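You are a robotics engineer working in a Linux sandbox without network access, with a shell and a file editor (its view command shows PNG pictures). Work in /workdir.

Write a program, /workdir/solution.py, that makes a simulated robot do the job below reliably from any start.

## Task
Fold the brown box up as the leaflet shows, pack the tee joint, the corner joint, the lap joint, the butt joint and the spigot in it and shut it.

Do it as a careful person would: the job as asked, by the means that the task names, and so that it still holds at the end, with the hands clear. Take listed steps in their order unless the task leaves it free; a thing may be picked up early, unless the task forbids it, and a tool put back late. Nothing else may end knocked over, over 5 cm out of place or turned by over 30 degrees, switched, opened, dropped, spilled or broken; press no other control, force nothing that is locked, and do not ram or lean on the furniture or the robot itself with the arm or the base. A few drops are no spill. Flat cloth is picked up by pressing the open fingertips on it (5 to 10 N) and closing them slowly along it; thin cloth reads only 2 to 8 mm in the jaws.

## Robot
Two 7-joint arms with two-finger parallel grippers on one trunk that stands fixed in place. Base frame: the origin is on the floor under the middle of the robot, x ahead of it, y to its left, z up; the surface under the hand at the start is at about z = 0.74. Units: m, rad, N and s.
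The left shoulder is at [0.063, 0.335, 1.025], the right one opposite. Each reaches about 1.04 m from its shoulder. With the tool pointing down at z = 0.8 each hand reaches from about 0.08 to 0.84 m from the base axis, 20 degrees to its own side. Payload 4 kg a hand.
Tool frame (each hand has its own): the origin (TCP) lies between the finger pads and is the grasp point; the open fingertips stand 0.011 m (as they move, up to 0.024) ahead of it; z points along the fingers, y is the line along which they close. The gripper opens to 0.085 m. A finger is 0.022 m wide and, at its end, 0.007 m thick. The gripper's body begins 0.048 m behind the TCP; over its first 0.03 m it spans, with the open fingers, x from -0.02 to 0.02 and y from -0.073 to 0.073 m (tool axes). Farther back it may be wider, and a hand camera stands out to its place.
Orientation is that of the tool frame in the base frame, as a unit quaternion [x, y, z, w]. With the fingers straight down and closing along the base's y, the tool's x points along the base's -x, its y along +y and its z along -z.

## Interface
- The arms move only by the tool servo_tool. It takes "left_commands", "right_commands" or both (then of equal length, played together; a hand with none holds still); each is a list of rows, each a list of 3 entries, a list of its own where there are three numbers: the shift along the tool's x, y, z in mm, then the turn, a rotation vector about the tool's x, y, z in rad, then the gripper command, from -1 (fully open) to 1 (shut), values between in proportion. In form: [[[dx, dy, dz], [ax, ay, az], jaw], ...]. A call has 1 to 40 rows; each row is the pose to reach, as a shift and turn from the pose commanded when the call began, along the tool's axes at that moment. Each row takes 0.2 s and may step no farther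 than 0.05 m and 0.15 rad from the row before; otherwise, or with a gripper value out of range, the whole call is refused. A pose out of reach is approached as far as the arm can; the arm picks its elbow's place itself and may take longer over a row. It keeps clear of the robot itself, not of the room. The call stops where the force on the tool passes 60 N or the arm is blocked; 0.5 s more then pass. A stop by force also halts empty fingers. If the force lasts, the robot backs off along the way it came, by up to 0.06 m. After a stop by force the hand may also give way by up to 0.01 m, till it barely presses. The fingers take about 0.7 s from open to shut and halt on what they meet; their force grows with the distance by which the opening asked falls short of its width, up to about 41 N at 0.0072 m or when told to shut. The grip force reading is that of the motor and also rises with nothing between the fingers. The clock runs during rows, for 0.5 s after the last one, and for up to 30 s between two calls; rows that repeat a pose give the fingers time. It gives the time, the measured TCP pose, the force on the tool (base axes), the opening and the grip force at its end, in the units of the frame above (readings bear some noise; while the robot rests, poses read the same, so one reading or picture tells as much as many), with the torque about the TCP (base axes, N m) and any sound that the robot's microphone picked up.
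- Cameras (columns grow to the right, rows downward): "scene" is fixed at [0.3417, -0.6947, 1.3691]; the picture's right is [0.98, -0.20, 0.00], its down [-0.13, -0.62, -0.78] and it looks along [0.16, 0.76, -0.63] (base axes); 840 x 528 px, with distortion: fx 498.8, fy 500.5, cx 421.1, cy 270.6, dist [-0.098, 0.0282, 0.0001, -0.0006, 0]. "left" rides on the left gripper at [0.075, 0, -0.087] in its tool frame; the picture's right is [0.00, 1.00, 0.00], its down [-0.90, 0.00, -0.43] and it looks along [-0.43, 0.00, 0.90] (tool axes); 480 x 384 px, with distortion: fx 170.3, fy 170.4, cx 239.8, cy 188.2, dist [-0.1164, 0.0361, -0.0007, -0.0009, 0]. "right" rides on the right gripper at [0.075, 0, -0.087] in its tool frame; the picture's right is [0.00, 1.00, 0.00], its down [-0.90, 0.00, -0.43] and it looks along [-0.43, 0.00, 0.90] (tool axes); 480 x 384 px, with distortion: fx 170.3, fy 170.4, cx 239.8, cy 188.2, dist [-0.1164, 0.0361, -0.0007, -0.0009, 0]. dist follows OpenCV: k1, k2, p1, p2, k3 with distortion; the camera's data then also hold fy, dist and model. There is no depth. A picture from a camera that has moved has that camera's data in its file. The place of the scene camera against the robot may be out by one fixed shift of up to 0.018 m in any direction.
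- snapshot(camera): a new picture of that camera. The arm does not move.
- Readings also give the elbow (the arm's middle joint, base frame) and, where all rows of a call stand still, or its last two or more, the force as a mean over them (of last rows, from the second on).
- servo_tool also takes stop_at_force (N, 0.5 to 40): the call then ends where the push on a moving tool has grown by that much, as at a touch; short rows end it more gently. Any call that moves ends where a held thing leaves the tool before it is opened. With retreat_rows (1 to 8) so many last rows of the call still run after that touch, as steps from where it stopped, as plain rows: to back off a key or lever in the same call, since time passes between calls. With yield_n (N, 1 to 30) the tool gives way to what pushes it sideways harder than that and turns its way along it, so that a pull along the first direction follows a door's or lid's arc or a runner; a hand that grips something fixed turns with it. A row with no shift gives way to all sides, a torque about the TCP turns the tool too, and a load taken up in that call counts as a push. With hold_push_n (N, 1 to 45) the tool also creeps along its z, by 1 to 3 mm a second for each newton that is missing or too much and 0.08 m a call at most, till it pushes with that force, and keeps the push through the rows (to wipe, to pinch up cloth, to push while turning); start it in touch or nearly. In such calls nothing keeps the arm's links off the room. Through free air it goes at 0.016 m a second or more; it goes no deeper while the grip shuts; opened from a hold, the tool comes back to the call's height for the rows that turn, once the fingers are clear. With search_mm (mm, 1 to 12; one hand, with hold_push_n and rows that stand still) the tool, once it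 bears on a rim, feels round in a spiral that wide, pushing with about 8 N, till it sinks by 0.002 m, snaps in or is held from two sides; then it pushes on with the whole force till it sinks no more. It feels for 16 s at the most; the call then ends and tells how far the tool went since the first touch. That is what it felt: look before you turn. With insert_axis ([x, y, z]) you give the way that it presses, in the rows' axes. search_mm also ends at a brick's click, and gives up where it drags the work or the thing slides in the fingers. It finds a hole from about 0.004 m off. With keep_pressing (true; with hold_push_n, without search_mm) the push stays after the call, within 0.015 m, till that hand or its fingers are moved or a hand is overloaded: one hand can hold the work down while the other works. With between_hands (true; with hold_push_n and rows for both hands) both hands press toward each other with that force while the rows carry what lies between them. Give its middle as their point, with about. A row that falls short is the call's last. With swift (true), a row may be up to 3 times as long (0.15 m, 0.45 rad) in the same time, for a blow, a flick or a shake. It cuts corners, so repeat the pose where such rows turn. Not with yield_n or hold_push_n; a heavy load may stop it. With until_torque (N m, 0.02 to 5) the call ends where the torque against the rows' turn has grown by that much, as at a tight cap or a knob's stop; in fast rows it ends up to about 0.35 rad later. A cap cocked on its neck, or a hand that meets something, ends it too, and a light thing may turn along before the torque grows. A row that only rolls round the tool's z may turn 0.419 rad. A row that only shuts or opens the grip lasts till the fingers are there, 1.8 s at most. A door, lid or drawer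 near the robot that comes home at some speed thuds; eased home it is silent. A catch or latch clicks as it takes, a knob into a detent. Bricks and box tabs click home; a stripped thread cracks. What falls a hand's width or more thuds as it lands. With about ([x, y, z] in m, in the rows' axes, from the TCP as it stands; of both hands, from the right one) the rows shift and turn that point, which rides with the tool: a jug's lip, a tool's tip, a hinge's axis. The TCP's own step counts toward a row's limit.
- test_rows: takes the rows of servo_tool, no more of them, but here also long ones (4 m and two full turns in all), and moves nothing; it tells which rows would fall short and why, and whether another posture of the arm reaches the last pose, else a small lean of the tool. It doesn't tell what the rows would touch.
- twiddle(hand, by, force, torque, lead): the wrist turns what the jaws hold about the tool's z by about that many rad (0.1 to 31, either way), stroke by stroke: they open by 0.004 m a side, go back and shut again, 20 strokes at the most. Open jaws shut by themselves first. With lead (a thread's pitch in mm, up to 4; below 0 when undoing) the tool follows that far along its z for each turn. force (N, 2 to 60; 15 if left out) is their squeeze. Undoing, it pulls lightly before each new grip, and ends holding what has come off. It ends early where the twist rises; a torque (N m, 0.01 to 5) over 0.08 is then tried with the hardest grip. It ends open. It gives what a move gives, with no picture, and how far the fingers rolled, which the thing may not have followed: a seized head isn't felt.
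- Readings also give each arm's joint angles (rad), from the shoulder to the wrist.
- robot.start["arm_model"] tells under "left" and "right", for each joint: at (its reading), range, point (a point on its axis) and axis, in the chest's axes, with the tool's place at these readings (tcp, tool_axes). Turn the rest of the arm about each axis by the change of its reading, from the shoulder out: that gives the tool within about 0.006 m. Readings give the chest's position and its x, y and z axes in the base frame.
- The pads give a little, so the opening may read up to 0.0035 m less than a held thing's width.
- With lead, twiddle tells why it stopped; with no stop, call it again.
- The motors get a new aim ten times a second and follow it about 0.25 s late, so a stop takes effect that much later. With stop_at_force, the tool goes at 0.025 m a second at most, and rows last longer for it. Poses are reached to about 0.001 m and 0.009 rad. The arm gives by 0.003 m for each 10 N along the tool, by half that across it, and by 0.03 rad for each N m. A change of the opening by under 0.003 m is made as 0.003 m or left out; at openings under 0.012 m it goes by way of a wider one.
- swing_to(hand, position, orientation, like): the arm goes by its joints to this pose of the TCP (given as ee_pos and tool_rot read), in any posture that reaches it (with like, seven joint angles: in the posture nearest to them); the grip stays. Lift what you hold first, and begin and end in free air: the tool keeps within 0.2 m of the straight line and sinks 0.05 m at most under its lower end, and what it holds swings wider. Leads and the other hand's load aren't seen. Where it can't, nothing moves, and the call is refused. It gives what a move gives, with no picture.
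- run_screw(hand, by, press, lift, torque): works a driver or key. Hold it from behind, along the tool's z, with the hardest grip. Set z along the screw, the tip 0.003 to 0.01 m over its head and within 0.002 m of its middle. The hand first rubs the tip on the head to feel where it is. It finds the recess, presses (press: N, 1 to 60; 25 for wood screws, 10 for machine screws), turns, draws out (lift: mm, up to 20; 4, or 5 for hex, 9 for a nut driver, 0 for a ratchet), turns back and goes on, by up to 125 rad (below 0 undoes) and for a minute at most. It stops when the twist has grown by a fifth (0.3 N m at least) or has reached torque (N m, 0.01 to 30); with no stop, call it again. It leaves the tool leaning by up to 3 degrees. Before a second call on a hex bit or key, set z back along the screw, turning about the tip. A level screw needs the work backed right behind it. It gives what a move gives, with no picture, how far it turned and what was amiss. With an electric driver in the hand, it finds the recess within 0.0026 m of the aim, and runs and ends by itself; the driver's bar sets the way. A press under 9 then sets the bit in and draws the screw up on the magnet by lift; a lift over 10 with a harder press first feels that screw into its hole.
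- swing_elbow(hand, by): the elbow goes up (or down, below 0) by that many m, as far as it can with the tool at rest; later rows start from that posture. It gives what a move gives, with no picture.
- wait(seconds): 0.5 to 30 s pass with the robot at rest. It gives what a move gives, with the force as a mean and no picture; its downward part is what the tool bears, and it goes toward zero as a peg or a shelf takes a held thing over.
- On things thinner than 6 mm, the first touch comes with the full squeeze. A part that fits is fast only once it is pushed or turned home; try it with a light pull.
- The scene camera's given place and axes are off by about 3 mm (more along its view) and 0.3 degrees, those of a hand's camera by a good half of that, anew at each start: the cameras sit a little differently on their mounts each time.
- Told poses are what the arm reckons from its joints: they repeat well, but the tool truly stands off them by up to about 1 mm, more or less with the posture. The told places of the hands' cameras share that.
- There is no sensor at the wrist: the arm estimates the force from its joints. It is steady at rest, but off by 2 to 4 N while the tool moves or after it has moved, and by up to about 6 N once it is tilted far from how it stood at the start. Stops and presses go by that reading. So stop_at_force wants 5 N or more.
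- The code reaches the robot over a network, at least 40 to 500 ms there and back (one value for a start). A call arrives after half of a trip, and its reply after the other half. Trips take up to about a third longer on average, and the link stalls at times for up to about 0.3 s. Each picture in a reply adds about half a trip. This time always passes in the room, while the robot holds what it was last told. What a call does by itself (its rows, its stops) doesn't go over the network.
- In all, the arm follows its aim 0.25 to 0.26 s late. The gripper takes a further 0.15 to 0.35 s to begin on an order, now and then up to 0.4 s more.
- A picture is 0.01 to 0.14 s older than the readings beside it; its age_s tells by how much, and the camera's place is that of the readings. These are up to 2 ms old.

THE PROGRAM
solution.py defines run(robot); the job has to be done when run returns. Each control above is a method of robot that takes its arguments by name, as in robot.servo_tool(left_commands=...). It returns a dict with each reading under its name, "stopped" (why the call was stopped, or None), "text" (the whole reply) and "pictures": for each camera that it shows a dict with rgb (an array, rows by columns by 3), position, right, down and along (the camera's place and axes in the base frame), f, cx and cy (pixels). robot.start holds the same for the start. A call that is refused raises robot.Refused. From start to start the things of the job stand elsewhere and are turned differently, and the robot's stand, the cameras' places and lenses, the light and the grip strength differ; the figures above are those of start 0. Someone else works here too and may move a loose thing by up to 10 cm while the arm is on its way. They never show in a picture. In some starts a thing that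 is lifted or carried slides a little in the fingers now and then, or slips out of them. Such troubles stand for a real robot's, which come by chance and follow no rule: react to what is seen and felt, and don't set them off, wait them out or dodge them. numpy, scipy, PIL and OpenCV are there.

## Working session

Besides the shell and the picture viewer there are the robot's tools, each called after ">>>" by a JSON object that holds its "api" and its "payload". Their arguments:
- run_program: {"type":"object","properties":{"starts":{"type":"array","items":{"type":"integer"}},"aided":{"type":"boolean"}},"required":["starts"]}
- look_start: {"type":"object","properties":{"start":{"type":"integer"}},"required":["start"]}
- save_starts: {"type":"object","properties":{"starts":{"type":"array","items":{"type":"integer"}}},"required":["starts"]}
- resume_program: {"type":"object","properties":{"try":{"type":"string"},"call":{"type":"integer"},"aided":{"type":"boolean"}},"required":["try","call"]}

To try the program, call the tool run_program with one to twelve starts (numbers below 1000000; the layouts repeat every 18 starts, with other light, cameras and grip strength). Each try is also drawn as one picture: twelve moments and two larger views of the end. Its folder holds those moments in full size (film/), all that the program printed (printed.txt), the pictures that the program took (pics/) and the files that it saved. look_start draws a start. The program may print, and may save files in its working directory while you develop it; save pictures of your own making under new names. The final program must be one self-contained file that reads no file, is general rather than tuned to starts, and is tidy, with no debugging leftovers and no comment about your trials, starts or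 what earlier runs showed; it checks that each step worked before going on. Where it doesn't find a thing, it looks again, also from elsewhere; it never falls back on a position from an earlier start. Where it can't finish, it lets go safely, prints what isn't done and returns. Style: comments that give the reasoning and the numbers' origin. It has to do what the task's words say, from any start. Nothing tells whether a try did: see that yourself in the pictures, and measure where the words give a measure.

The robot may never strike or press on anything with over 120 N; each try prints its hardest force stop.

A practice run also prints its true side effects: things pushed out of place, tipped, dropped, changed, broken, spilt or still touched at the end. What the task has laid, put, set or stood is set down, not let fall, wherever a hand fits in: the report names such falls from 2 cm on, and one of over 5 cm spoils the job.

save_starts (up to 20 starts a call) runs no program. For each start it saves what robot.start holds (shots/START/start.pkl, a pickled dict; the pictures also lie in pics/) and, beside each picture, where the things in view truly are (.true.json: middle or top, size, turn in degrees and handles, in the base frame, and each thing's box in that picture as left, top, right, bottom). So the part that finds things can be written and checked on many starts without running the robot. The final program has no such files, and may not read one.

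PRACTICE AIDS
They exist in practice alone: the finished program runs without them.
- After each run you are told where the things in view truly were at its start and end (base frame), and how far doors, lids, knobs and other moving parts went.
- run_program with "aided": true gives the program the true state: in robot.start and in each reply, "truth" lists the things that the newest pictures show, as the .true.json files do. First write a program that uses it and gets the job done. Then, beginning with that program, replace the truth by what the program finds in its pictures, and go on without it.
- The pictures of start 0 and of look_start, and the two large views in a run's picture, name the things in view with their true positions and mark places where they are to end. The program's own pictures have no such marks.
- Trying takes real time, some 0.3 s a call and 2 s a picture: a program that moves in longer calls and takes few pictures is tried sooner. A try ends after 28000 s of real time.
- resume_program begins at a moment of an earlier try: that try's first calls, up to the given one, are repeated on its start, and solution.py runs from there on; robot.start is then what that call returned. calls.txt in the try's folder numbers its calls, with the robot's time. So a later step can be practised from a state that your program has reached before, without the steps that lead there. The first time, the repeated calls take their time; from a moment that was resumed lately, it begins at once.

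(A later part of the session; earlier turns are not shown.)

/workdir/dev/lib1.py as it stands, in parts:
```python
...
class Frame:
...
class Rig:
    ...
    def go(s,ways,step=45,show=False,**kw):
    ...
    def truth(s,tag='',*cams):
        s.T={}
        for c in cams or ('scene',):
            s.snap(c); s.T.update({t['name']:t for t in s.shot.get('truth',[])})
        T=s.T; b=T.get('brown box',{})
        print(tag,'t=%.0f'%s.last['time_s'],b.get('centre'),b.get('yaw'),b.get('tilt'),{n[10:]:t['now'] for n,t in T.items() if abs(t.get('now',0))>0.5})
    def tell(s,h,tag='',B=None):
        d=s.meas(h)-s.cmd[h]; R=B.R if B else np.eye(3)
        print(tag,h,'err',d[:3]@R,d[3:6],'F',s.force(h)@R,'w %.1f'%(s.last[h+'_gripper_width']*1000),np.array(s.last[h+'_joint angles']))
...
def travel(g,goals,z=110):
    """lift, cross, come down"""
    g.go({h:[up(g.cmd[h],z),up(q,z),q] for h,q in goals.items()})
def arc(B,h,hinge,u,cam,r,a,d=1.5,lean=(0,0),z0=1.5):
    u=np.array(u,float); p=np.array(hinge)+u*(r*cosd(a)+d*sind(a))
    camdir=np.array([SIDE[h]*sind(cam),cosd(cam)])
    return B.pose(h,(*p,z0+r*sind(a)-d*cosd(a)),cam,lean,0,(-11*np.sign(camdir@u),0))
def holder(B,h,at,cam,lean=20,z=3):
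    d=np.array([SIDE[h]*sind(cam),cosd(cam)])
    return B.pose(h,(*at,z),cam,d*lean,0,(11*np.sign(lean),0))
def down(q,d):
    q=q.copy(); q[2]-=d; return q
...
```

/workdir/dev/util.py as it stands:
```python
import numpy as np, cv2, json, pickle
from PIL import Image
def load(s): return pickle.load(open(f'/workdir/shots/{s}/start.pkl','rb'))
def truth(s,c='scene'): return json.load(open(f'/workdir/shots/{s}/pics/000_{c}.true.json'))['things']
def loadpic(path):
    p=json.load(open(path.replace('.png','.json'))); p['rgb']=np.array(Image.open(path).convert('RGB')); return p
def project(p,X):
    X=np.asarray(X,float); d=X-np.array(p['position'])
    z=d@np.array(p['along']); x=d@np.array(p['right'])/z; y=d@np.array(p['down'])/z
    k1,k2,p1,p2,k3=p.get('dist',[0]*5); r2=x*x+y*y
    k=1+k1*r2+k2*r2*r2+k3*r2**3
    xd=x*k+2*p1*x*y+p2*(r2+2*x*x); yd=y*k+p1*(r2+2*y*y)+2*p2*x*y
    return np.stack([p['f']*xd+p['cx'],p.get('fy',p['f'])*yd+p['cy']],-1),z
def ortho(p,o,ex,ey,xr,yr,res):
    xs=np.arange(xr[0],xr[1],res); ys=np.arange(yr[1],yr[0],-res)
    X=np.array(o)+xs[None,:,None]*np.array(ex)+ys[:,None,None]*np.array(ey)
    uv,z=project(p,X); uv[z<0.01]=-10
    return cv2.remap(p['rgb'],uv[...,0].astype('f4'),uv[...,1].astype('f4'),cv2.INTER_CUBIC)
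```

>>> {"api": "run_program", "payload": {"starts": [6], "aided": true}}

```text
start 6: the program ran to its end; ended at 83 s after 40 calls; force stops 0; side effects: none; picture: runs/009_start6/film.png
truly, at the start (base frame, m): brown box middle [0.401, -0.042, 0.741], turned -76.0 degrees; tee joint middle [0.351, 0.233, 0.75], turned -83.0 degrees; brown box inside top [0.403, -0.041, 0.743], turned -76.0 degrees; corner joint middle [0.262, 0.182, 0.75], turned -115.0 degrees; lap joint middle [0.478, 0.251, 0.748], turned -7.0 degrees; butt joint middle [0.336, -0.331, 0.747], turned -54.0 degrees; spigot middle [0.455, -0.247, 0.75], turned -162.0 degrees; brown box left lid wing middle [0.557, 0.116, 0.741], turned to 0.0 degrees (shut 90.0, open 0.0); brown box left back ear middle [0.463, 0.103, 0.741], turned to 0.0 degrees (shut 90.0, open 0.0); brown box left side middle [0.371, 0.08, 0.741], turned to 0.0 degrees (shut 90.0, open 0.0); brown box lid middle [0.582, 0.003, 0.741], turned to -0.0 degrees (shut 90.0, open 0.0); brown box back wall middle [0.494, -0.019, 0.741], turned to -0.0 degrees (shut 90.0, open 0.0); brown box lid flap middle [0.665, 0.024, 0.741], turned to 0.0 degrees (shut 90.0, open 0.0); brown box right side middle [0.432, -0.164, 0.741], turned to 0.0 degrees (shut 90.0, open 0.0); brown box right back ear middle [0.524, -0.14, 0.741], turned to 0.0 degrees (shut 90.0, open 0.0); brown box right front ear middle [0.337, -0.187, 0.741], turned to -0.0 degrees (shut 90.0, open 0.0)
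truly, at the end (base frame, m): brown box middle [0.402, -0.042, 0.741], turned -76.0 degrees; tee joint middle [0.351, 0.233, 0.75], turned -83.0 degrees; brown box inside top [0.403, -0.041, 0.743], turned -76.0 degrees; corner joint middle [0.262, 0.182, 0.75], turned -115.0 degrees; lap joint middle [0.478, 0.251, 0.748], turned -7.0 degrees; butt joint middle [0.336, -0.331, 0.747], turned -54.0 degrees; spigot middle [0.455, -0.247, 0.75], turned -162.0 degrees; brown box left side middle [0.374, 0.067, 0.763], turned to 63.2 degrees (shut 90.0, open 0.0); brown box right side middle [0.429, -0.151, 0.763], turned to 62.6 degrees (shut 90.0, open 0.0); brown box left front ear middle [0.31, 0.024, 0.776], turned to 81.1 degrees (shut 90.0, open 0.0); brown box right front ear middle [0.352, -0.144, 0.776], turned to 81.3 degrees (shut 90.0, open 0.0); brown box left back ear middle [0.45, 0.061, 0.775], turned to 81.7 degrees (shut 90.0, open 0.0); brown box right back ear middle [0.493, -0.11, 0.775], turned to 81.6 degrees (shut 90.0, open 0.0); brown box front wall middle [0.309, -0.065, 0.742], turned to 0.0 degrees (shut 90.0, open 0.0); brown box back wall middle [0.494, -0.019, 0.742], turned to 0.0 degrees (shut 90.0, open 0.0); brown box wall top middle [0.282, -0.072, 0.742], turned to -0.0 degrees (shut 90.0, open 0.0)
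truly, parts that move: brown box left lid wing turns from 90 (shut) to 0 (open) degrees: 0 at the start, 0 to 0 on the way, 0 at the end; brown box left back ear turns from 90 (shut) to 0 (open) degrees: 0 at the start, -5.5 to 160 on the way, 81.7 at the end; brown box left side turns from 90 (shut) to 0 (open) degrees: 0 at the start, 0 to 137.8 on the way, 63.2 at the end; brown box lid turns from 90 (shut) to 0 (open) degrees: -0 at the start, -0 to -0 on the way, -0 at the end; brown box back wall turns from 90 (shut) to 0 (open) degrees: -0 at the start, -0 to 0.1 on the way, 0 at the end; brown box lid flap turns from 90 (shut) to 0 (open) degrees: 0 at the start, 0 to 0 on the way, 0 at the end; brown box right side turns from 90 (shut) to 0 (open) degrees: 0 at the start, 0 to 136.9 on the way, 62.6 at the end; brown box right back ear turns from 90 (shut) to 0 (open) degrees: 0 at the start, -3.9 to 159.6 on the way, 81.6 at the end
 0.7 -0.6  1.9  0.6  0.7 -2.4]
bent t=39 [0.401, -0.042, 0.741] -76.0 0 {'right side': 136.9, 'right back ear': -3.9, 'right front ear': -4.0}
rest t=40 [0.401, -0.042, 0.741] -76.0 0 {'right side': 69.5, 'right front ear': -0.8, 'right back ear': -0.8}
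push left err [-8.4  0.3  2.8] [ 0.4  0.1 -0.8] F [-14.7   0.5  10.8] w 0.0 [ 0.5  0.7 -0.2  2.1  0.3  0.4 -2.7]
hold right err [0.3 0.5 9.6] [ 0.1 -0.4  0. ] F [ 1.9 -5.  26.8] w 0.0 [-0.1  0.9 -0.7  2.   0.5  0.4 -2.2]
30 left err [-9.9  0.3 -2. ] [ 0.4  0.3 -1.3] F [-15.7   4.1  -0.4] w 0.0 [ 0.5  0.6 -0.2  2.1  0.2  0.5 -2.7]
86 left err [-1.7 -0.3 -0.4] [ 0.1 -0.1 -0.3] F [-3.2 -0.3  0.8] w 0.0 [ 0.5  0.6 -0.2  2.   0.2  0.6 -2.7]
142 left err [-3.3 -0.6  1.7] [ 0.1  0.  -0.3] F [-5.8  1.   5.8] w 0.0 [ 0.6  0.7 -0.2  1.9  0.2  0.6 -2.7]
bent t=51 [0.401, -0.042, 0.741] -76.0 0 {'left side': 137.8, 'right side': 69.5, 'left front ear': -5.5, 'left back ear': -5.5, 'right back ear': -0.8, 'right front ear': -0.8}
rest t=52 [0.401, -0.042, 0.741] -76.0 0 {'left side': 69.8, 'right side': 69.5, 'left front ear': -0.8, 'left back ear': -0.8, 'right back ear': -0.8, 'right front ear': -0.8}
ear left err [ 0.  -0.5  0.2] [-0.  -0.1  0.1] F [ 0.9 -0.5  1.2] w 0.0 [ 0.9  0.6  0.1  2.  -0.1  0.6 -2.5]
bent t=57 [0.401, -0.042, 0.741] -76.0 0 {'left front ear': 158.3, 'left side': 63.0, 'right side': 69.5, 'right back ear': -0.8, 'right front ear': -0.8, 'left back ear': -0.8}
ear left err [-0.2 -0.5 -0.2] [ 0.  -0.3  0.1] F [0.6 0.2 1.1] w 0.0 [ 0.7  0.7  0.1  1.8 -0.1  0.6 -2.4]
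bent t=64 [0.401, -0.042, 0.741] -76.0 0 {'left back ear': 160.0, 'left side': 63.8, 'right side': 69.5, 'left front ear': 81.1, 'right back ear': -0.8, 'right front ear': -0.8}
ear right err [ 0.2 -0.5  0.3] [-0.2  0.  -0.3] F [-0.7  0.1 -0.1] w 0.0 [ 0.1  0.7 -0.6  2.   0.7  0.6 -2.5]
bent t=73 [0.401, -0.042, 0.741] -76.0 0 {'right front ear': 159.1, 'right side': 62.3, 'left side': 63.2, 'left front ear': 81.1, 'left back ear': 81.7, 'right back ear': -0.8}
ear right err [-0.2 -0.1  0.2] [-0.1 -0.1 -0.3] F [-1.  -0.5  0.6] w 0.0 [ 0.1  0.8 -0.6  1.8  0.6  0.7 -2.4]
bent t=79 [0.401, -0.042, 0.741] -76.0 0 {'right back ear': 159.6, 'right side': 62.8, 'left side': 63.2, 'left front ear': 81.1, 'left back ear': 81.7, 'right front ear': 81.3}
end t=83 [0.402, -0.042, 0.741] -76.0 0 {'left side': 63.2, 'right side': 62.6, 'right front ear': 81.3, 'left front ear': 81.1, 'left back ear': 81.7, 'right back ear': 81.6}
195.74742698669434
```

```bash
cd /workdir; head -9 runs/009_start6/printed.txt; tail -2 runs/009_start6/calls.txt
```

```text
home right err [ 0.1  0.2 -0.2] [ 0.2 -0.   0.2] F [ 0.1 -0.9 -0.3] w 85.3 [-0.2  0.4 -0.8  1.7  0.3  1.2 -2.2]
home left err [ 0.  -0.3  0.3] [-0.2 -0.1  0.1] F [-0.3  0.4  0.8] w 85.3 [-0.2  0.4 -0.8  1.7  0.3  1.2 -2.2]
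push right err [7.7 0.1 2.2] [-0.3 -0.3  0.9] F [12.1 -0.6  7.3] w 0.0 [-0.   0.8 -0.5  2.   0.7  0.6 -2.3]
hold left err [ 0.4  0.4 10.2] [-0.3 -0.3 -0.1] F [-5.3 -0.6 18.4] w 0.0 [ 0.4  0.7 -0.3  2.   0.2  0.1 -2.6]
30 right err [ 8.2  0.2 -0.4] [-0.5 -0.3  1.1] F [13.8  0.   0.7] w 0.0 [-0.   0.7 -0.6  2.   0.7  0.7 -2.3]
86 right err [ 1.1 -0.3 -0.3] [0.  0.  0.4] F [ 5.1 -1.2  1.2] w 0.0 [ 0.   0.7 -0.6  1.9  0.6  0.7 -2.3]
142 right err [ 2.1 -0.5  2.1] [ 0.1 -0.1  0.4] F [ 7.  -1.6  6.9] w 0.0 [ 0.1  0.7 -0.6  1.9  0.6  0.7 -2.4]
bent t=39 [0.401, -0.042, 0.741] -76.0 0 {'right side': 136.9, 'right back ear': -3.9, 'right front ear': -4.0}
rest t=40 [0.401, -0.042, 0.741] -76.0 0 {'right side': 69.5, 'right front ear': -0.8, 'right back ear': -0.8}
39 83.0 s snapshot
40 83.2 s snapshot
```

View /workdir/runs/009_start6/film.png

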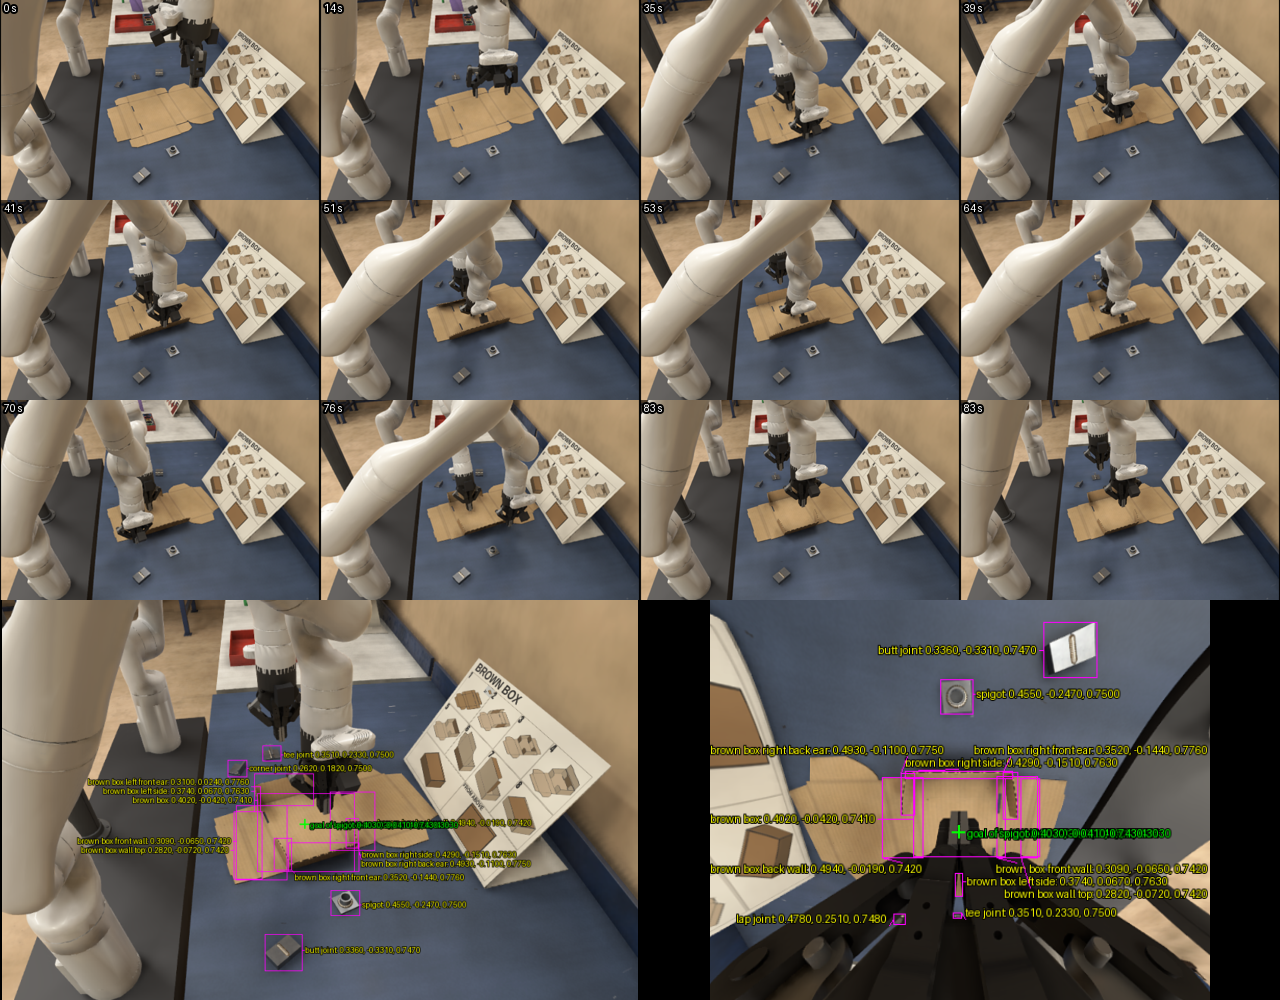

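```bash
cd /workdir/dev; cat > e3.py <<'EOF'
def run(robot):
    t0=time.time()
    g=Rig(robot); B=Frame(401.5,-42,14.1)
    h='right'; o='left'; s=1
    hold=holder(B,o,(-25,195),90)
    A=lambda r,a,d=1.5: arc(B,h,(97,195),(s,0),90,r,a,d)
    travel(g,{o:down(hold,-8),h:down(A(47,0),-6)})
    g.go({o:[down(hold,10)]*2,h:[down(A(45,0),2),down(A(31,0),2)]},step=5); g.tell(h,'push',B)
    g.go({h:[A(31,a) for a in range(0,31,6)]+[A(32,a) for a in range(38,121,8)]+[A(33,120)]}); g.tell(h,120,B)
    g.truth('bent',o)
    back=lambda top:[A(33,a) for a in range(top,39,-20)]
    fwd=lambda top:[A(33,a) for a in range(40,top+1,20)]
    g.go({h:[A(44,100),A(48,70),A(48,40)]}); g.truth('rest',h)
    g.go({h:(fwd(120)+back(120))*3}); g.truth('3 cycles',h)
    g.go({h:fwd(120)}); g.tell(h,120,B); g.truth('bent',h); g.last=robot.wait(seconds=10); g.tell(h,120,B); g.go({h:back(120)}); g.truth('dwell',h)
    g.go({h:fwd(180)}); g.tell(h,180,B); g.truth('bent',h); g.go({h:back(180)}); g.truth('180',h)
    g.go({h:fwd(180)+[down(A(33,180),10)]}); g.tell(h,180,B); g.truth('bent',h); g.last=robot.wait(seconds=3); g.go({h:back(180)}); g.truth('180 pressed',h)
    # reverse
    I=lambda a: arc(B,h,(97,195),(s,0),90,33,a,-1.5)+np.r_[B.R@[-22,0,0],0,0,0,0]
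    g.go({h:[A(60,60),A(60,120),I(120)]})
    for a1 in (70,40,0):
        g.go({h:[I(a) for a in range(120,a1-1,-10)]}); g.tell(h,a1,B); g.truth('pushed back',h)
        g.go({h:[I(a) for a in range(a1,121,20)]+[I(120)]}); g.truth('rest',h)
    print(time.time()-t0)
EOF
cat lib1.py e3.py > ../solution.py
```

```text
(no output)
```

>>> {"api": "resume_program", "payload": {"try": "runs/009_start6", "call": 37, "aided": true}}

```text
start 6: the program ran to its end; ended at 142 s after 35 calls; force stops 0; side effects: sample box lid is still touched; picture: runs/010_start6/film.png
truly, at the start (base frame, m): brown box middle [0.401, -0.042, 0.741], turned -76.0 degrees; tee joint middle [0.351, 0.233, 0.75], turned -83.0 degrees; brown box inside top [0.403, -0.041, 0.743], turned -76.0 degrees; corner joint middle [0.262, 0.182, 0.75], turned -115.0 degrees; lap joint middle [0.478, 0.251, 0.748], turned -7.0 degrees; butt joint middle [0.336, -0.331, 0.747], turned -54.0 degrees; spigot middle [0.455, -0.247, 0.75], turned -162.0 degrees; brown box left lid wing middle [0.557, 0.116, 0.741], turned to 0.0 degrees (shut 90.0, open 0.0); brown box left back ear middle [0.463, 0.103, 0.741], turned to 0.0 degrees (shut 90.0, open 0.0); brown box left side middle [0.371, 0.08, 0.741], turned to 0.0 degrees (shut 90.0, open 0.0); brown box lid middle [0.582, 0.003, 0.741], turned to -0.0 degrees (shut 90.0, open 0.0); brown box back wall middle [0.494, -0.019, 0.741], turned to -0.0 degrees (shut 90.0, open 0.0); brown box lid flap middle [0.665, 0.024, 0.741], turned to 0.0 degrees (shut 90.0, open 0.0); brown box right side middle [0.432, -0.164, 0.741], turned to 0.0 degrees (shut 90.0, open 0.0); brown box right back ear middle [0.524, -0.14,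 0.741], turned to 0.0 degrees (shut 90.0, open 0.0); brown box right front ear middle [0.337, -0.187, 0.741], turned to -0.0 degrees (shut 90.0, open 0.0)
truly, at the end (base frame, m): brown box middle [0.402, -0.042, 0.742], turned -76.0 degrees; tee joint middle [0.351, 0.233, 0.75], turned -83.0 degrees; brown box inside top [0.403, -0.042, 0.743], turned -76.0 degrees; corner joint middle [0.262, 0.182, 0.75], turned -115.0 degrees; lap joint middle [0.478, 0.251, 0.748], turned -7.0 degrees; butt joint middle [0.336, -0.331, 0.747], turned -54.0 degrees; spigot middle [0.455, -0.247, 0.75], turned -162.0 degrees; brown box lid middle [0.583, 0.003, 0.741], turned to 0.0 degrees (shut 90.0, open 0.0); brown box right lid wing middle [0.613, -0.108, 0.741], turned to 0.0 degrees (shut 90.0, open 0.0); brown box lid flap middle [0.666, 0.024, 0.742], turned to 0.1 degrees (shut 90.0, open 0.0); brown box left lid wing middle [0.557, 0.116, 0.741], turned to 0.1 degrees (shut 90.0, open 0.0); brown box back wall middle [0.495, -0.019, 0.741], turned to -0.1 degrees (shut 90.0, open 0.0); brown box right back ear middle [0.493, -0.111, 0.775], turned to 81.6 degrees (shut 90.0, open 0.0); brown box left back ear middle [0.45, 0.061, 0.775], turned to 81.6 degrees (shut 90.0, open 0.0); leaflet middle [0.8, -0.039, 0.873], turned -85.0 degrees; brown box right side middle [0.429, -0.151, 0.763], turned to 62.6 degrees (shut 90.0, open 0.0)
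truly, parts that move: brown box left lid wing turns from 90 (shut) to 0 (open) degrees: 0 at the start, 0 to 0.1 on the way, 0.1 at the end; brown box left back ear turns from 90 (shut) to 0 (open) degrees: 0 at the start, -5.5 to 160 on the way, 81.6 at the end; brown box left side turns from 90 (shut) to 0 (open) degrees: 0 at the start, 0 to 137.8 on the way, 63.2 at the end; brown box lid turns from 90 (shut) to 0 (open) degrees: -0 at the start, -0 to 0.1 on the way, 0 at the end; brown box back wall turns from 90 (shut) to 0 (open) degrees: -0 at the start, -0.1 to 0.1 on the way, -0.1 at the end; brown box lid flap turns from 90 (shut) to 0 (open) degrees: 0 at the start, 0 to 0.1 on the way, 0.1 at the end; brown box right side turns from 90 (shut) to 0 (open) degrees: 0 at the start, 0 to 136.9 on the way, 62.6 at the end; brown box right back ear turns from 90 (shut) to 0 (open) degrees: 0 at the start, -3.9 to 159.6 on the way, 81.6 at the end
 2.1 -0.2 -0.5] w 0.0 [ 0.1  1.  -0.6  1.2  0.6  1.1 -2.1]
bent t=91 [0.402, -0.042, 0.742] -76.0 0 {'right back ear': 81.6, 'left back ear': 81.7, 'right side': 62.6}
rest t=92 [0.402, -0.042, 0.742] -76.0 0 {'right back ear': 81.6, 'left back ear': 81.7, 'right side': 62.6}
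3 cycles t=99 [0.402, -0.042, 0.742] -76.0 0 {'right back ear': 81.6, 'left back ear': 81.6, 'right side': 62.6}
120 right err [-0.  -0.4 -0.3] [ 0.3 -0.   0.3] F [ 1.  -1.3  0. ] w 0.0 [ 0.1  1.  -0.6  1.2  0.6  1.1 -2.1]
bent t=101 [0.402, -0.042, 0.742] -76.0 0 {'right back ear': 81.6, 'left back ear': 81.6, 'right side': 62.6}
120 right err [ 0.1 -0.5 -0.1] [0.3 0.  0.3] F [ 0.7 -1.4  0.3] w 0.0 [ 0.1  1.  -0.6  1.2  0.6  1.1 -2.1]
dwell t=113 [0.402, -0.042, 0.742] -76.0 0 {'right back ear': 81.6, 'left back ear': 81.6, 'right side': 62.6}
180 right err [0.  0.3 0.2] [ 0.3 -0.   0.2] F [2.  0.4 3.6] w 0.0 [ 0.2  1.1 -0.6  1.2  0.6  1.1 -2.1]
bent t=116 [0.402, -0.042, 0.742] -76.0 0 {'right back ear': 81.6, 'left back ear': 81.6, 'right side': 62.6}
180 t=118 [0.402, -0.042, 0.742] -76.0 0 {'right back ear': 81.6, 'left back ear': 81.6, 'right side': 62.6}
180 right err [ 0.7 -0.3  9.6] [ 0.3 -0.2  0.1] F [ 1.2 -7.3 15.3] w 0.0 [ 0.2  1.1 -0.6  1.2  0.6  1.1 -2.1]
bent t=120 [0.402, -0.042, 0.742] -76.0 0 {'right back ear': 81.6, 'left back ear': 81.6, 'right side': 62.6}
180 pressed t=126 [0.402, -0.042, 0.742] -76.0 0 {'right back ear': 81.6, 'left back ear': 81.6, 'right side': 62.6}
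70 right err [ 0.5  0.2 -0.3] [0.3 0.  0.3] F [-1.7 -1.3  0.6] w 0.0 [ 0.1  1.  -0.6  1.2  0.6  1.1 -2.1]
pushed back t=130 [0.402, -0.042, 0.742] -76.0 0 {'right back ear': 81.6, 'left back ear': 81.6, 'right side': 62.6}
rest t=131 [0.402, -0.042, 0.742] -76.0 0 {'right back ear': 81.6, 'left back ear': 81.6, 'right side': 62.6}
40 right err [ 0.4 -0.5 -0.4] [0.3 0.  0.3] F [ 0.3 -1.9  3. ] w 0.0 [ 0.1  1.  -0.6  1.2  0.6  1.1 -2.1]
pushed back t=134 [0.402, -0.042, 0.742] -76.0 0 {'right back ear': 81.6, 'left back ear': 81.6, 'right side': 62.6}
rest t=136 [0.402, -0.042, 0.742] -76.0 0 {'right back ear': 81.6, 'left back ear': 81.6, 'right side': 62.6}
0 right err [0.  0.5 0.1] [0.3 0.  0.3] F [ 0.6 -0.9  1.3] w 0.0 [ 0.1  1.1 -0.6  1.2  0.6  1.1 -2.1]
pushed back t=139 [0.402, -0.042, 0.742] -76.0 0 {'right back ear': 81.6, 'left back ear': 81.6, 'right side': 62.6}
rest t=142 [0.402, -0.042, 0.742] -76.0 0 {'right back ear': 81.6, 'left back ear': 81.6, 'right side': 62.6}
140.342520236969
```

```bash
cd /workdir; head -2 runs/010_start6/printed.txt; ls runs/010_start6/pics | grep png | head -5; cd dev; python3 -c "
from util import *
import glob
f=sorted(glob.glob('../runs/010_start6/pics/*right.png'))[1]
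p=loadpic(f)
yaw=np.radians(14.1-90); ex=np.array([np.cos(yaw),np.sin(yaw),0]); ey=np.cross([0,0,1],ex)
im=ortho(p,[.402,-.042,.743],ex,ey,(.06,.16),(.11,.3),0.00025)
for k in range(0,400,40): im[:,k]=im[:,k]//2
for k in range(0,760,40): im[k]=im[k]//2
Image.fromarray(im).save('/tmp/a.png')"
```

```text
push right err [7.6 0.9 2.2] [ 0.  -0.2  0.7] F [10.8 -3.   6.9] w 0.0 [ 0.1  1.1 -0.6  1.2  0.6  1.  -2. ]
120 right err [-0.1 -0.1 -0.4] [0.3 0.  0.3] F [ 2.1 -0.2 -0.5] w 0.0 [ 0.1  1.  -0.6  1.2  0.6  1.1 -2.1]
054_left.png
056_right.png
059_right.png
061_right.png
065_right.png
```

View /tmp/a.png

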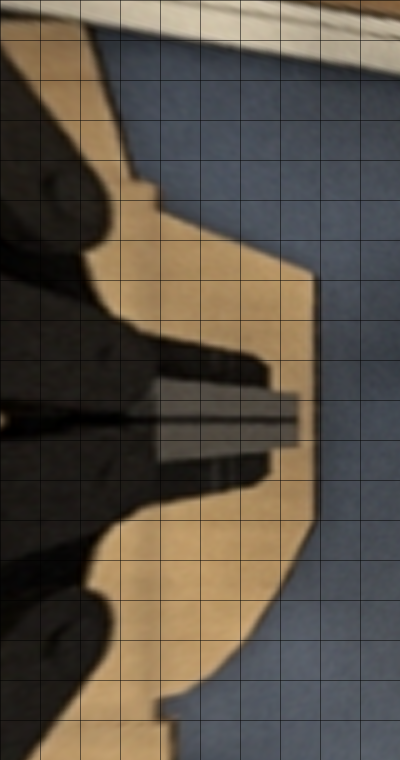

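```bash
cd /workdir; ls; ls dev runs; cat dev/lib1.py; cat dev/e2.py; cat dev/e3.py; cat dev/util.py
```

```text
dev
pics
runs
shots
solution.py
start0
dev:
e1.py
e2.py
e3.py
handview.py
lib0.py
lib1.py
poses.json
util.py

runs:
002_start5
003_start5
004_start5
005_start5
006_start5
007_start5
008_start5
009_start6
010_start6
import math, time
import numpy as np, cv2
from scipy.spatial.transform import Rotation as Rot
np.set_printoptions(suppress=True, precision=1, linewidth=200)
SIDE={'right':1,'left':-1}; OTHER={'right':'left','left':'right'}
def sind(a): return math.sin(math.radians(a))
def cosd(a): return math.cos(math.radians(a))
def rotv(v): return Rot.from_rotvec(v).as_matrix()
def rz(deg): return rotv([0,0,math.radians(deg)])
def tip_ahead(w):
    y=37-(85.4-w)/2
    return math.sqrt(57.5**2-y*y)-33.4
def jaw_for(w): return float(np.clip(1-2*w/85,-1,1))
def axes(q): return rotv(np.radians([-q[5],q[4],0]))@rz(q[3])@np.diag([1.,-1,-1])
class Frame:
    def __init__(s,x,y,heading,z=740.):
        s.o=np.array([x,y,z],float); s.heading=heading; s.R=rz(heading-90)
    def world(s,p): return s.o+np.asarray(p,float)@s.R.T
    def local(s,p): return (np.asarray(p,float)-s.o)@s.R
    def pose(s,hand,at,cam=90,lean=(0,0),w=0,touch=(0,0)):
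        q=np.array([0,0,0,s.heading-SIDE[hand]*cam,*(s.R[:2,:2]@lean),w],float)
        q[:3]=s.world(at)-axes(q)@[touch[0],touch[1],tip_ahead(w)]
        return q
class Rig:
    def __init__(s,robot):
        s.r=robot; s.last=robot.start; s.cmd={}; s.shot={}
        for h in SIDE:
            s.cmd[h]=np.array([0,0,0,SIDE[h]*38,0,0,s.last[h+'_gripper_width']*1000])
            s.cmd[h]=s.meas(h)
            if s.cmd[h][6]<1: s.cmd[h][6]=0
    def meas(s,h):
        R=Rot.from_quat(s.last[h+'_tool_rot']).as_matrix()
        up=-R[:,2]; t=math.degrees(math.acos(min(1,up[2]))); lean=up[:2]*t/max(1e-9,math.hypot(*up[:2]))
        x=rotv(np.radians([-lean[1],lean[0],0])).T@R[:,0]
        yaw=math.degrees(math.atan2(x[1],x[0])); yaw+=360*round((s.cmd[h][3]-yaw)/360)
        return np.array([*(np.array(s.last[h+'_ee_pos'])*1000),yaw,*lean,s.cmd[h][6]])
    def force(s,h): return np.array(s.last[h+'_contact_force'])
    def dense(s,h,way,step):
        q0=s.cmd[h]; out=[]
        for q in way:
            d=q-q0
            n=max(1,math.ceil(np.linalg.norm(d[:3])/step-1e-6),math.ceil(np.linalg.norm(d[3:6])/8.0-1e-6))
            for k in range(1,n+1): out.append(np.r_[(q0+d*k/n)[:6],q[6]])
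            q0=q
        return out
    def go(s,ways,step=45,show=False,**kw):
        ways={h:s.dense(h,w,step) for h,w in ways.items()}
        n=max(map(len,ways.values()))
        for w in ways.values(): w+= [w[-1]]*(n-len(w))
        for i in range(0,n,40):
            args={}
            for h,way in ways.items():
                q0=s.cmd[h]; R0=axes(q0)
                args[h+'_commands']=[[(R0.T@(q-q0)[:3]).tolist(),Rot.from_matrix(R0.T@axes(q)).as_rotvec().tolist(),jaw_for(q[6])] for q in way[i:i+40]]
            s.last=s.r.servo_tool(**args,**kw)
            if show: print(s.last['text'])
            extra=set(s.last)-KNOWN
            if extra: print('EXTRA',{k:s.last[k] for k in extra})
            for h,way in ways.items():
                s.cmd[h]=way[i:i+40][-1]
                if s.last['stopped']: s.cmd[h]=s.meas(h)
            if s.last['stopped']:
                print('STOP',s.last['stopped'][:150]); break
        return s.last
    def swing(s,h,q,like):
        s.last=s.r.swing_to(hand=h,position=(q[:3]/1000).tolist(),orientation=Rot.from_matrix(axes(q)).as_quat().tolist(),like=like)
        s.cmd[h]=np.r_[q[:6],s.cmd[h][6]]
    def snap(s,c):
        s.shot=s.r.snapshot(camera=c); return s.shot['pictures'][c]
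    def truth(s,tag='',*cams):
        s.T={}
        for c in cams or ('scene',):
            s.snap(c); s.T.update({t['name']:t for t in s.shot.get('truth',[])})
        T=s.T; b=T.get('brown box',{})
        print(tag,'t=%.0f'%s.last['time_s'],b.get('centre'),b.get('yaw'),b.get('tilt'),{n[10:]:t['now'] for n,t in T.items() if abs(t.get('now',0))>0.5})
    def tell(s,h,tag='',B=None):
        d=s.meas(h)-s.cmd[h]; R=B.R if B else np.eye(3)
        print(tag,h,'err',d[:3]@R,d[3:6],'F',s.force(h)@R,'w %.1f'%(s.last[h+'_gripper_width']*1000),np.array(s.last[h+'_joint angles']))
KNOWN={'stopped','text','time_s','truth','pictures','chest position','chest axes'}|{h+k for h in SIDE for k in ('_ee_pos','_tool_rot','_contact_force','_ft_torque','_gripper_width','_grasp_force','_joint angles','_elbow'," joints allow a turn about the tool's z of")}
def up(q,z):
    q=q.copy(); q[2]=max(q[2],740+z); return q
def travel(g,goals,z=110):
    """lift, cross, come down"""
    g.go({h:[up(g.cmd[h],z),up(q,z),q] for h,q in goals.items()})
def arc(B,h,hinge,u,cam,r,a,d=1.5,lean=(0,0),z0=1.5):
    u=np.array(u,float); p=np.array(hinge)+u*(r*cosd(a)+d*sind(a))
    camdir=np.array([SIDE[h]*sind(cam),cosd(cam)])
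    return B.pose(h,(*p,z0+r*sind(a)-d*cosd(a)),cam,lean,0,(-11*np.sign(camdir@u),0))
def holder(B,h,at,cam,lean=20,z=3):
    d=np.array([SIDE[h]*sind(cam),cosd(cam)])
    return B.pose(h,(*at,z),cam,d*lean,0,(11*np.sign(lean),0))
def down(q,d):
    q=q.copy(); q[2]-=d; return q
def home(g):
    for h in SIDE:
        s=SIDE[h]
        g.swing(h,np.array([450,-s*200,980,-s*90,0,0,0.]),[-0.2,0.55,-0.85,1.5,0.42,1.3,-2.2])
def side(g,B,h):
    s=SIDE[h]; o=OTHER[h]
    hold=holder(B,o,(-s*25,0),90)
    A=lambda r,a: arc(B,h,(s*101.6,0),(s,0),90,r,a)
    travel(g,{o:down(hold,-8),h:down(A(55,0),-6)})
    g.go({o:[down(hold,10)]*2,h:[down(A(53,0),2),down(A(39,0),2)]},step=5); g.tell(h,'push',B); g.tell(o,'hold',B)
    g.go({h:[A(39,a) for a in range(0,31,6)]}); g.tell(h,30,B)
    g.go({h:[A(40,a) for a in range(38,91,8)]}); g.tell(h,86,B)
    g.go({h:[A(41,a) for a in range(94,143,8)]}); g.tell(h,142,B)
    g.truth('bent')
    g.go({h:[A(r,a) for r,a in ((44,130),(48,110),(52,90),(58,75),(70,70))]})
    g.truth('rest')
def ear(g,B,h,e,top=165):
    s=SIDE[h]
    def E(a,r=40,d=14,z=22):
        x=s*(106+ (-r*sind(a)+d*cosd(a))); y=e*(68.2+r*cosd(a)+d*sind(a))
        return B.pose(h,(x,y,z),90)
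    travel(g,{h:E(0,d=30)},z=90)
    g.go({h:[E(a) for a in range(0,top+1,15)]},step=20); g.tell(h,'ear',B)
    g.truth('bent',h)
    g.go({h:[E(top-15),E(top-30,z=40),E(top-45,z=70)]})
def run(robot):
    t0=time.time()
    g=Rig(robot); B=Frame(401,-42,14.1)
    home(g)
    for h in SIDE: g.tell(h,'home')
    for h in SIDE:
        side(g,B,h)
    for h in ('left','right'):
        if h=='right':
            hold=holder(B,'left',(-25,0),90)
            travel(g,{'left':down(hold,-8),'right':B.pose('right',(150,-110,90))}); g.go({'left':[down(hold,7)]},step=5)
        for e in (-1,1): ear(g,B,h,e)
    g.go({h:[up(g.cmd[h],120),B.pose(h,(SIDE[h]*120,0,150))] for h in SIDE})
    g.truth('end','scene','left','right')
    print(time.time()-t0)
def run(robot):
    t0=time.time()
    g=Rig(robot); B=Frame(401.5,-42,14.1)
    h='right'; o='left'; s=1
    hold=holder(B,o,(-25,195),90)
    A=lambda r,a,d=1.5: arc(B,h,(97,195),(s,0),90,r,a,d)
    travel(g,{o:down(hold,-8),h:down(A(47,0),-6)})
    g.go({o:[down(hold,10)]*2,h:[down(A(45,0),2),down(A(31,0),2)]},step=5); g.tell(h,'push',B)
    g.go({h:[A(31,a) for a in range(0,31,6)]+[A(32,a) for a in range(38,121,8)]+[A(33,120)]}); g.tell(h,120,B)
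    g.truth('bent',o)
    back=lambda top:[A(33,a) for a in range(top,39,-20)]
    fwd=lambda top:[A(33,a) for a in range(40,top+1,20)]
    g.go({h:[A(44,100),A(48,70),A(48,40)]}); g.truth('rest',h)
    g.go({h:(fwd(120)+back(120))*3}); g.truth('3 cycles',h)
    g.go({h:fwd(120)}); g.tell(h,120,B); g.truth('bent',h); g.last=robot.wait(seconds=10); g.tell(h,120,B); g.go({h:back(120)}); g.truth('dwell',h)
    g.go({h:fwd(180)}); g.tell(h,180,B); g.truth('bent',h); g.go({h:back(180)}); g.truth('180',h)
    g.go({h:fwd(180)+[down(A(33,180),10)]}); g.tell(h,180,B); g.truth('bent',h); g.last=robot.wait(seconds=3); g.go({h:back(180)}); g.truth('180 pressed',h)
    # reverse
    I=lambda a: arc(B,h,(97,195),(s,0),90,33,a,-1.5)+np.r_[B.R@[-22,0,0],0,0,0,0]
    g.go({h:[A(60,60),A(60,120),I(120)]})
    for a1 in (70,40,0):
        g.go({h:[I(a) for a in range(120,a1-1,-10)]}); g.tell(h,a1,B); g.truth('pushed back',h)
        g.go({h:[I(a) for a in range(a1,121,20)]+[I(120)]}); g.truth('rest',h)
    print(time.time()-t0)
import numpy as np, cv2, json, pickle
from PIL import Image
def load(s): return pickle.load(open(f'/workdir/shots/{s}/start.pkl','rb'))
def truth(s,c='scene'): return json.load(open(f'/workdir/shots/{s}/pics/000_{c}.true.json'))['things']
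def loadpic(path):
    p=json.load(open(path.replace('.png','.json'))); p['rgb']=np.array(Image.open(path).convert('RGB')); return p
def project(p,X):
    X=np.asarray(X,float); d=X-np.array(p['position'])
    z=d@np.array(p['along']); x=d@np.array(p['right'])/z; y=d@np.array(p['down'])/z
    k1,k2,p1,p2,k3=p.get('dist',[0]*5); r2=x*x+y*y
    k=1+k1*r2+k2*r2*r2+k3*r2**3
    xd=x*k+2*p1*x*y+p2*(r2+2*x*x); yd=y*k+p1*(r2+2*y*y)+2*p2*x*y
    return np.stack([p['f']*xd+p['cx'],p.get('fy',p['f'])*yd+p['cy']],-1),z
def ortho(p,o,ex,ey,xr,yr,res):
    xs=np.arange(xr[0],xr[1],res); ys=np.arange(yr[1],yr[0],-res)
    X=np.array(o)+xs[None,:,None]*np.array(ex)+ys[:,None,None]*np.array(ey)
    uv,z=project(p,X); uv[z<0.01]=-10
    return cv2.remap(p['rgb'],uv[...,0].astype('f4'),uv[...,1].astype('f4'),cv2.INTER_CUBIC)
```

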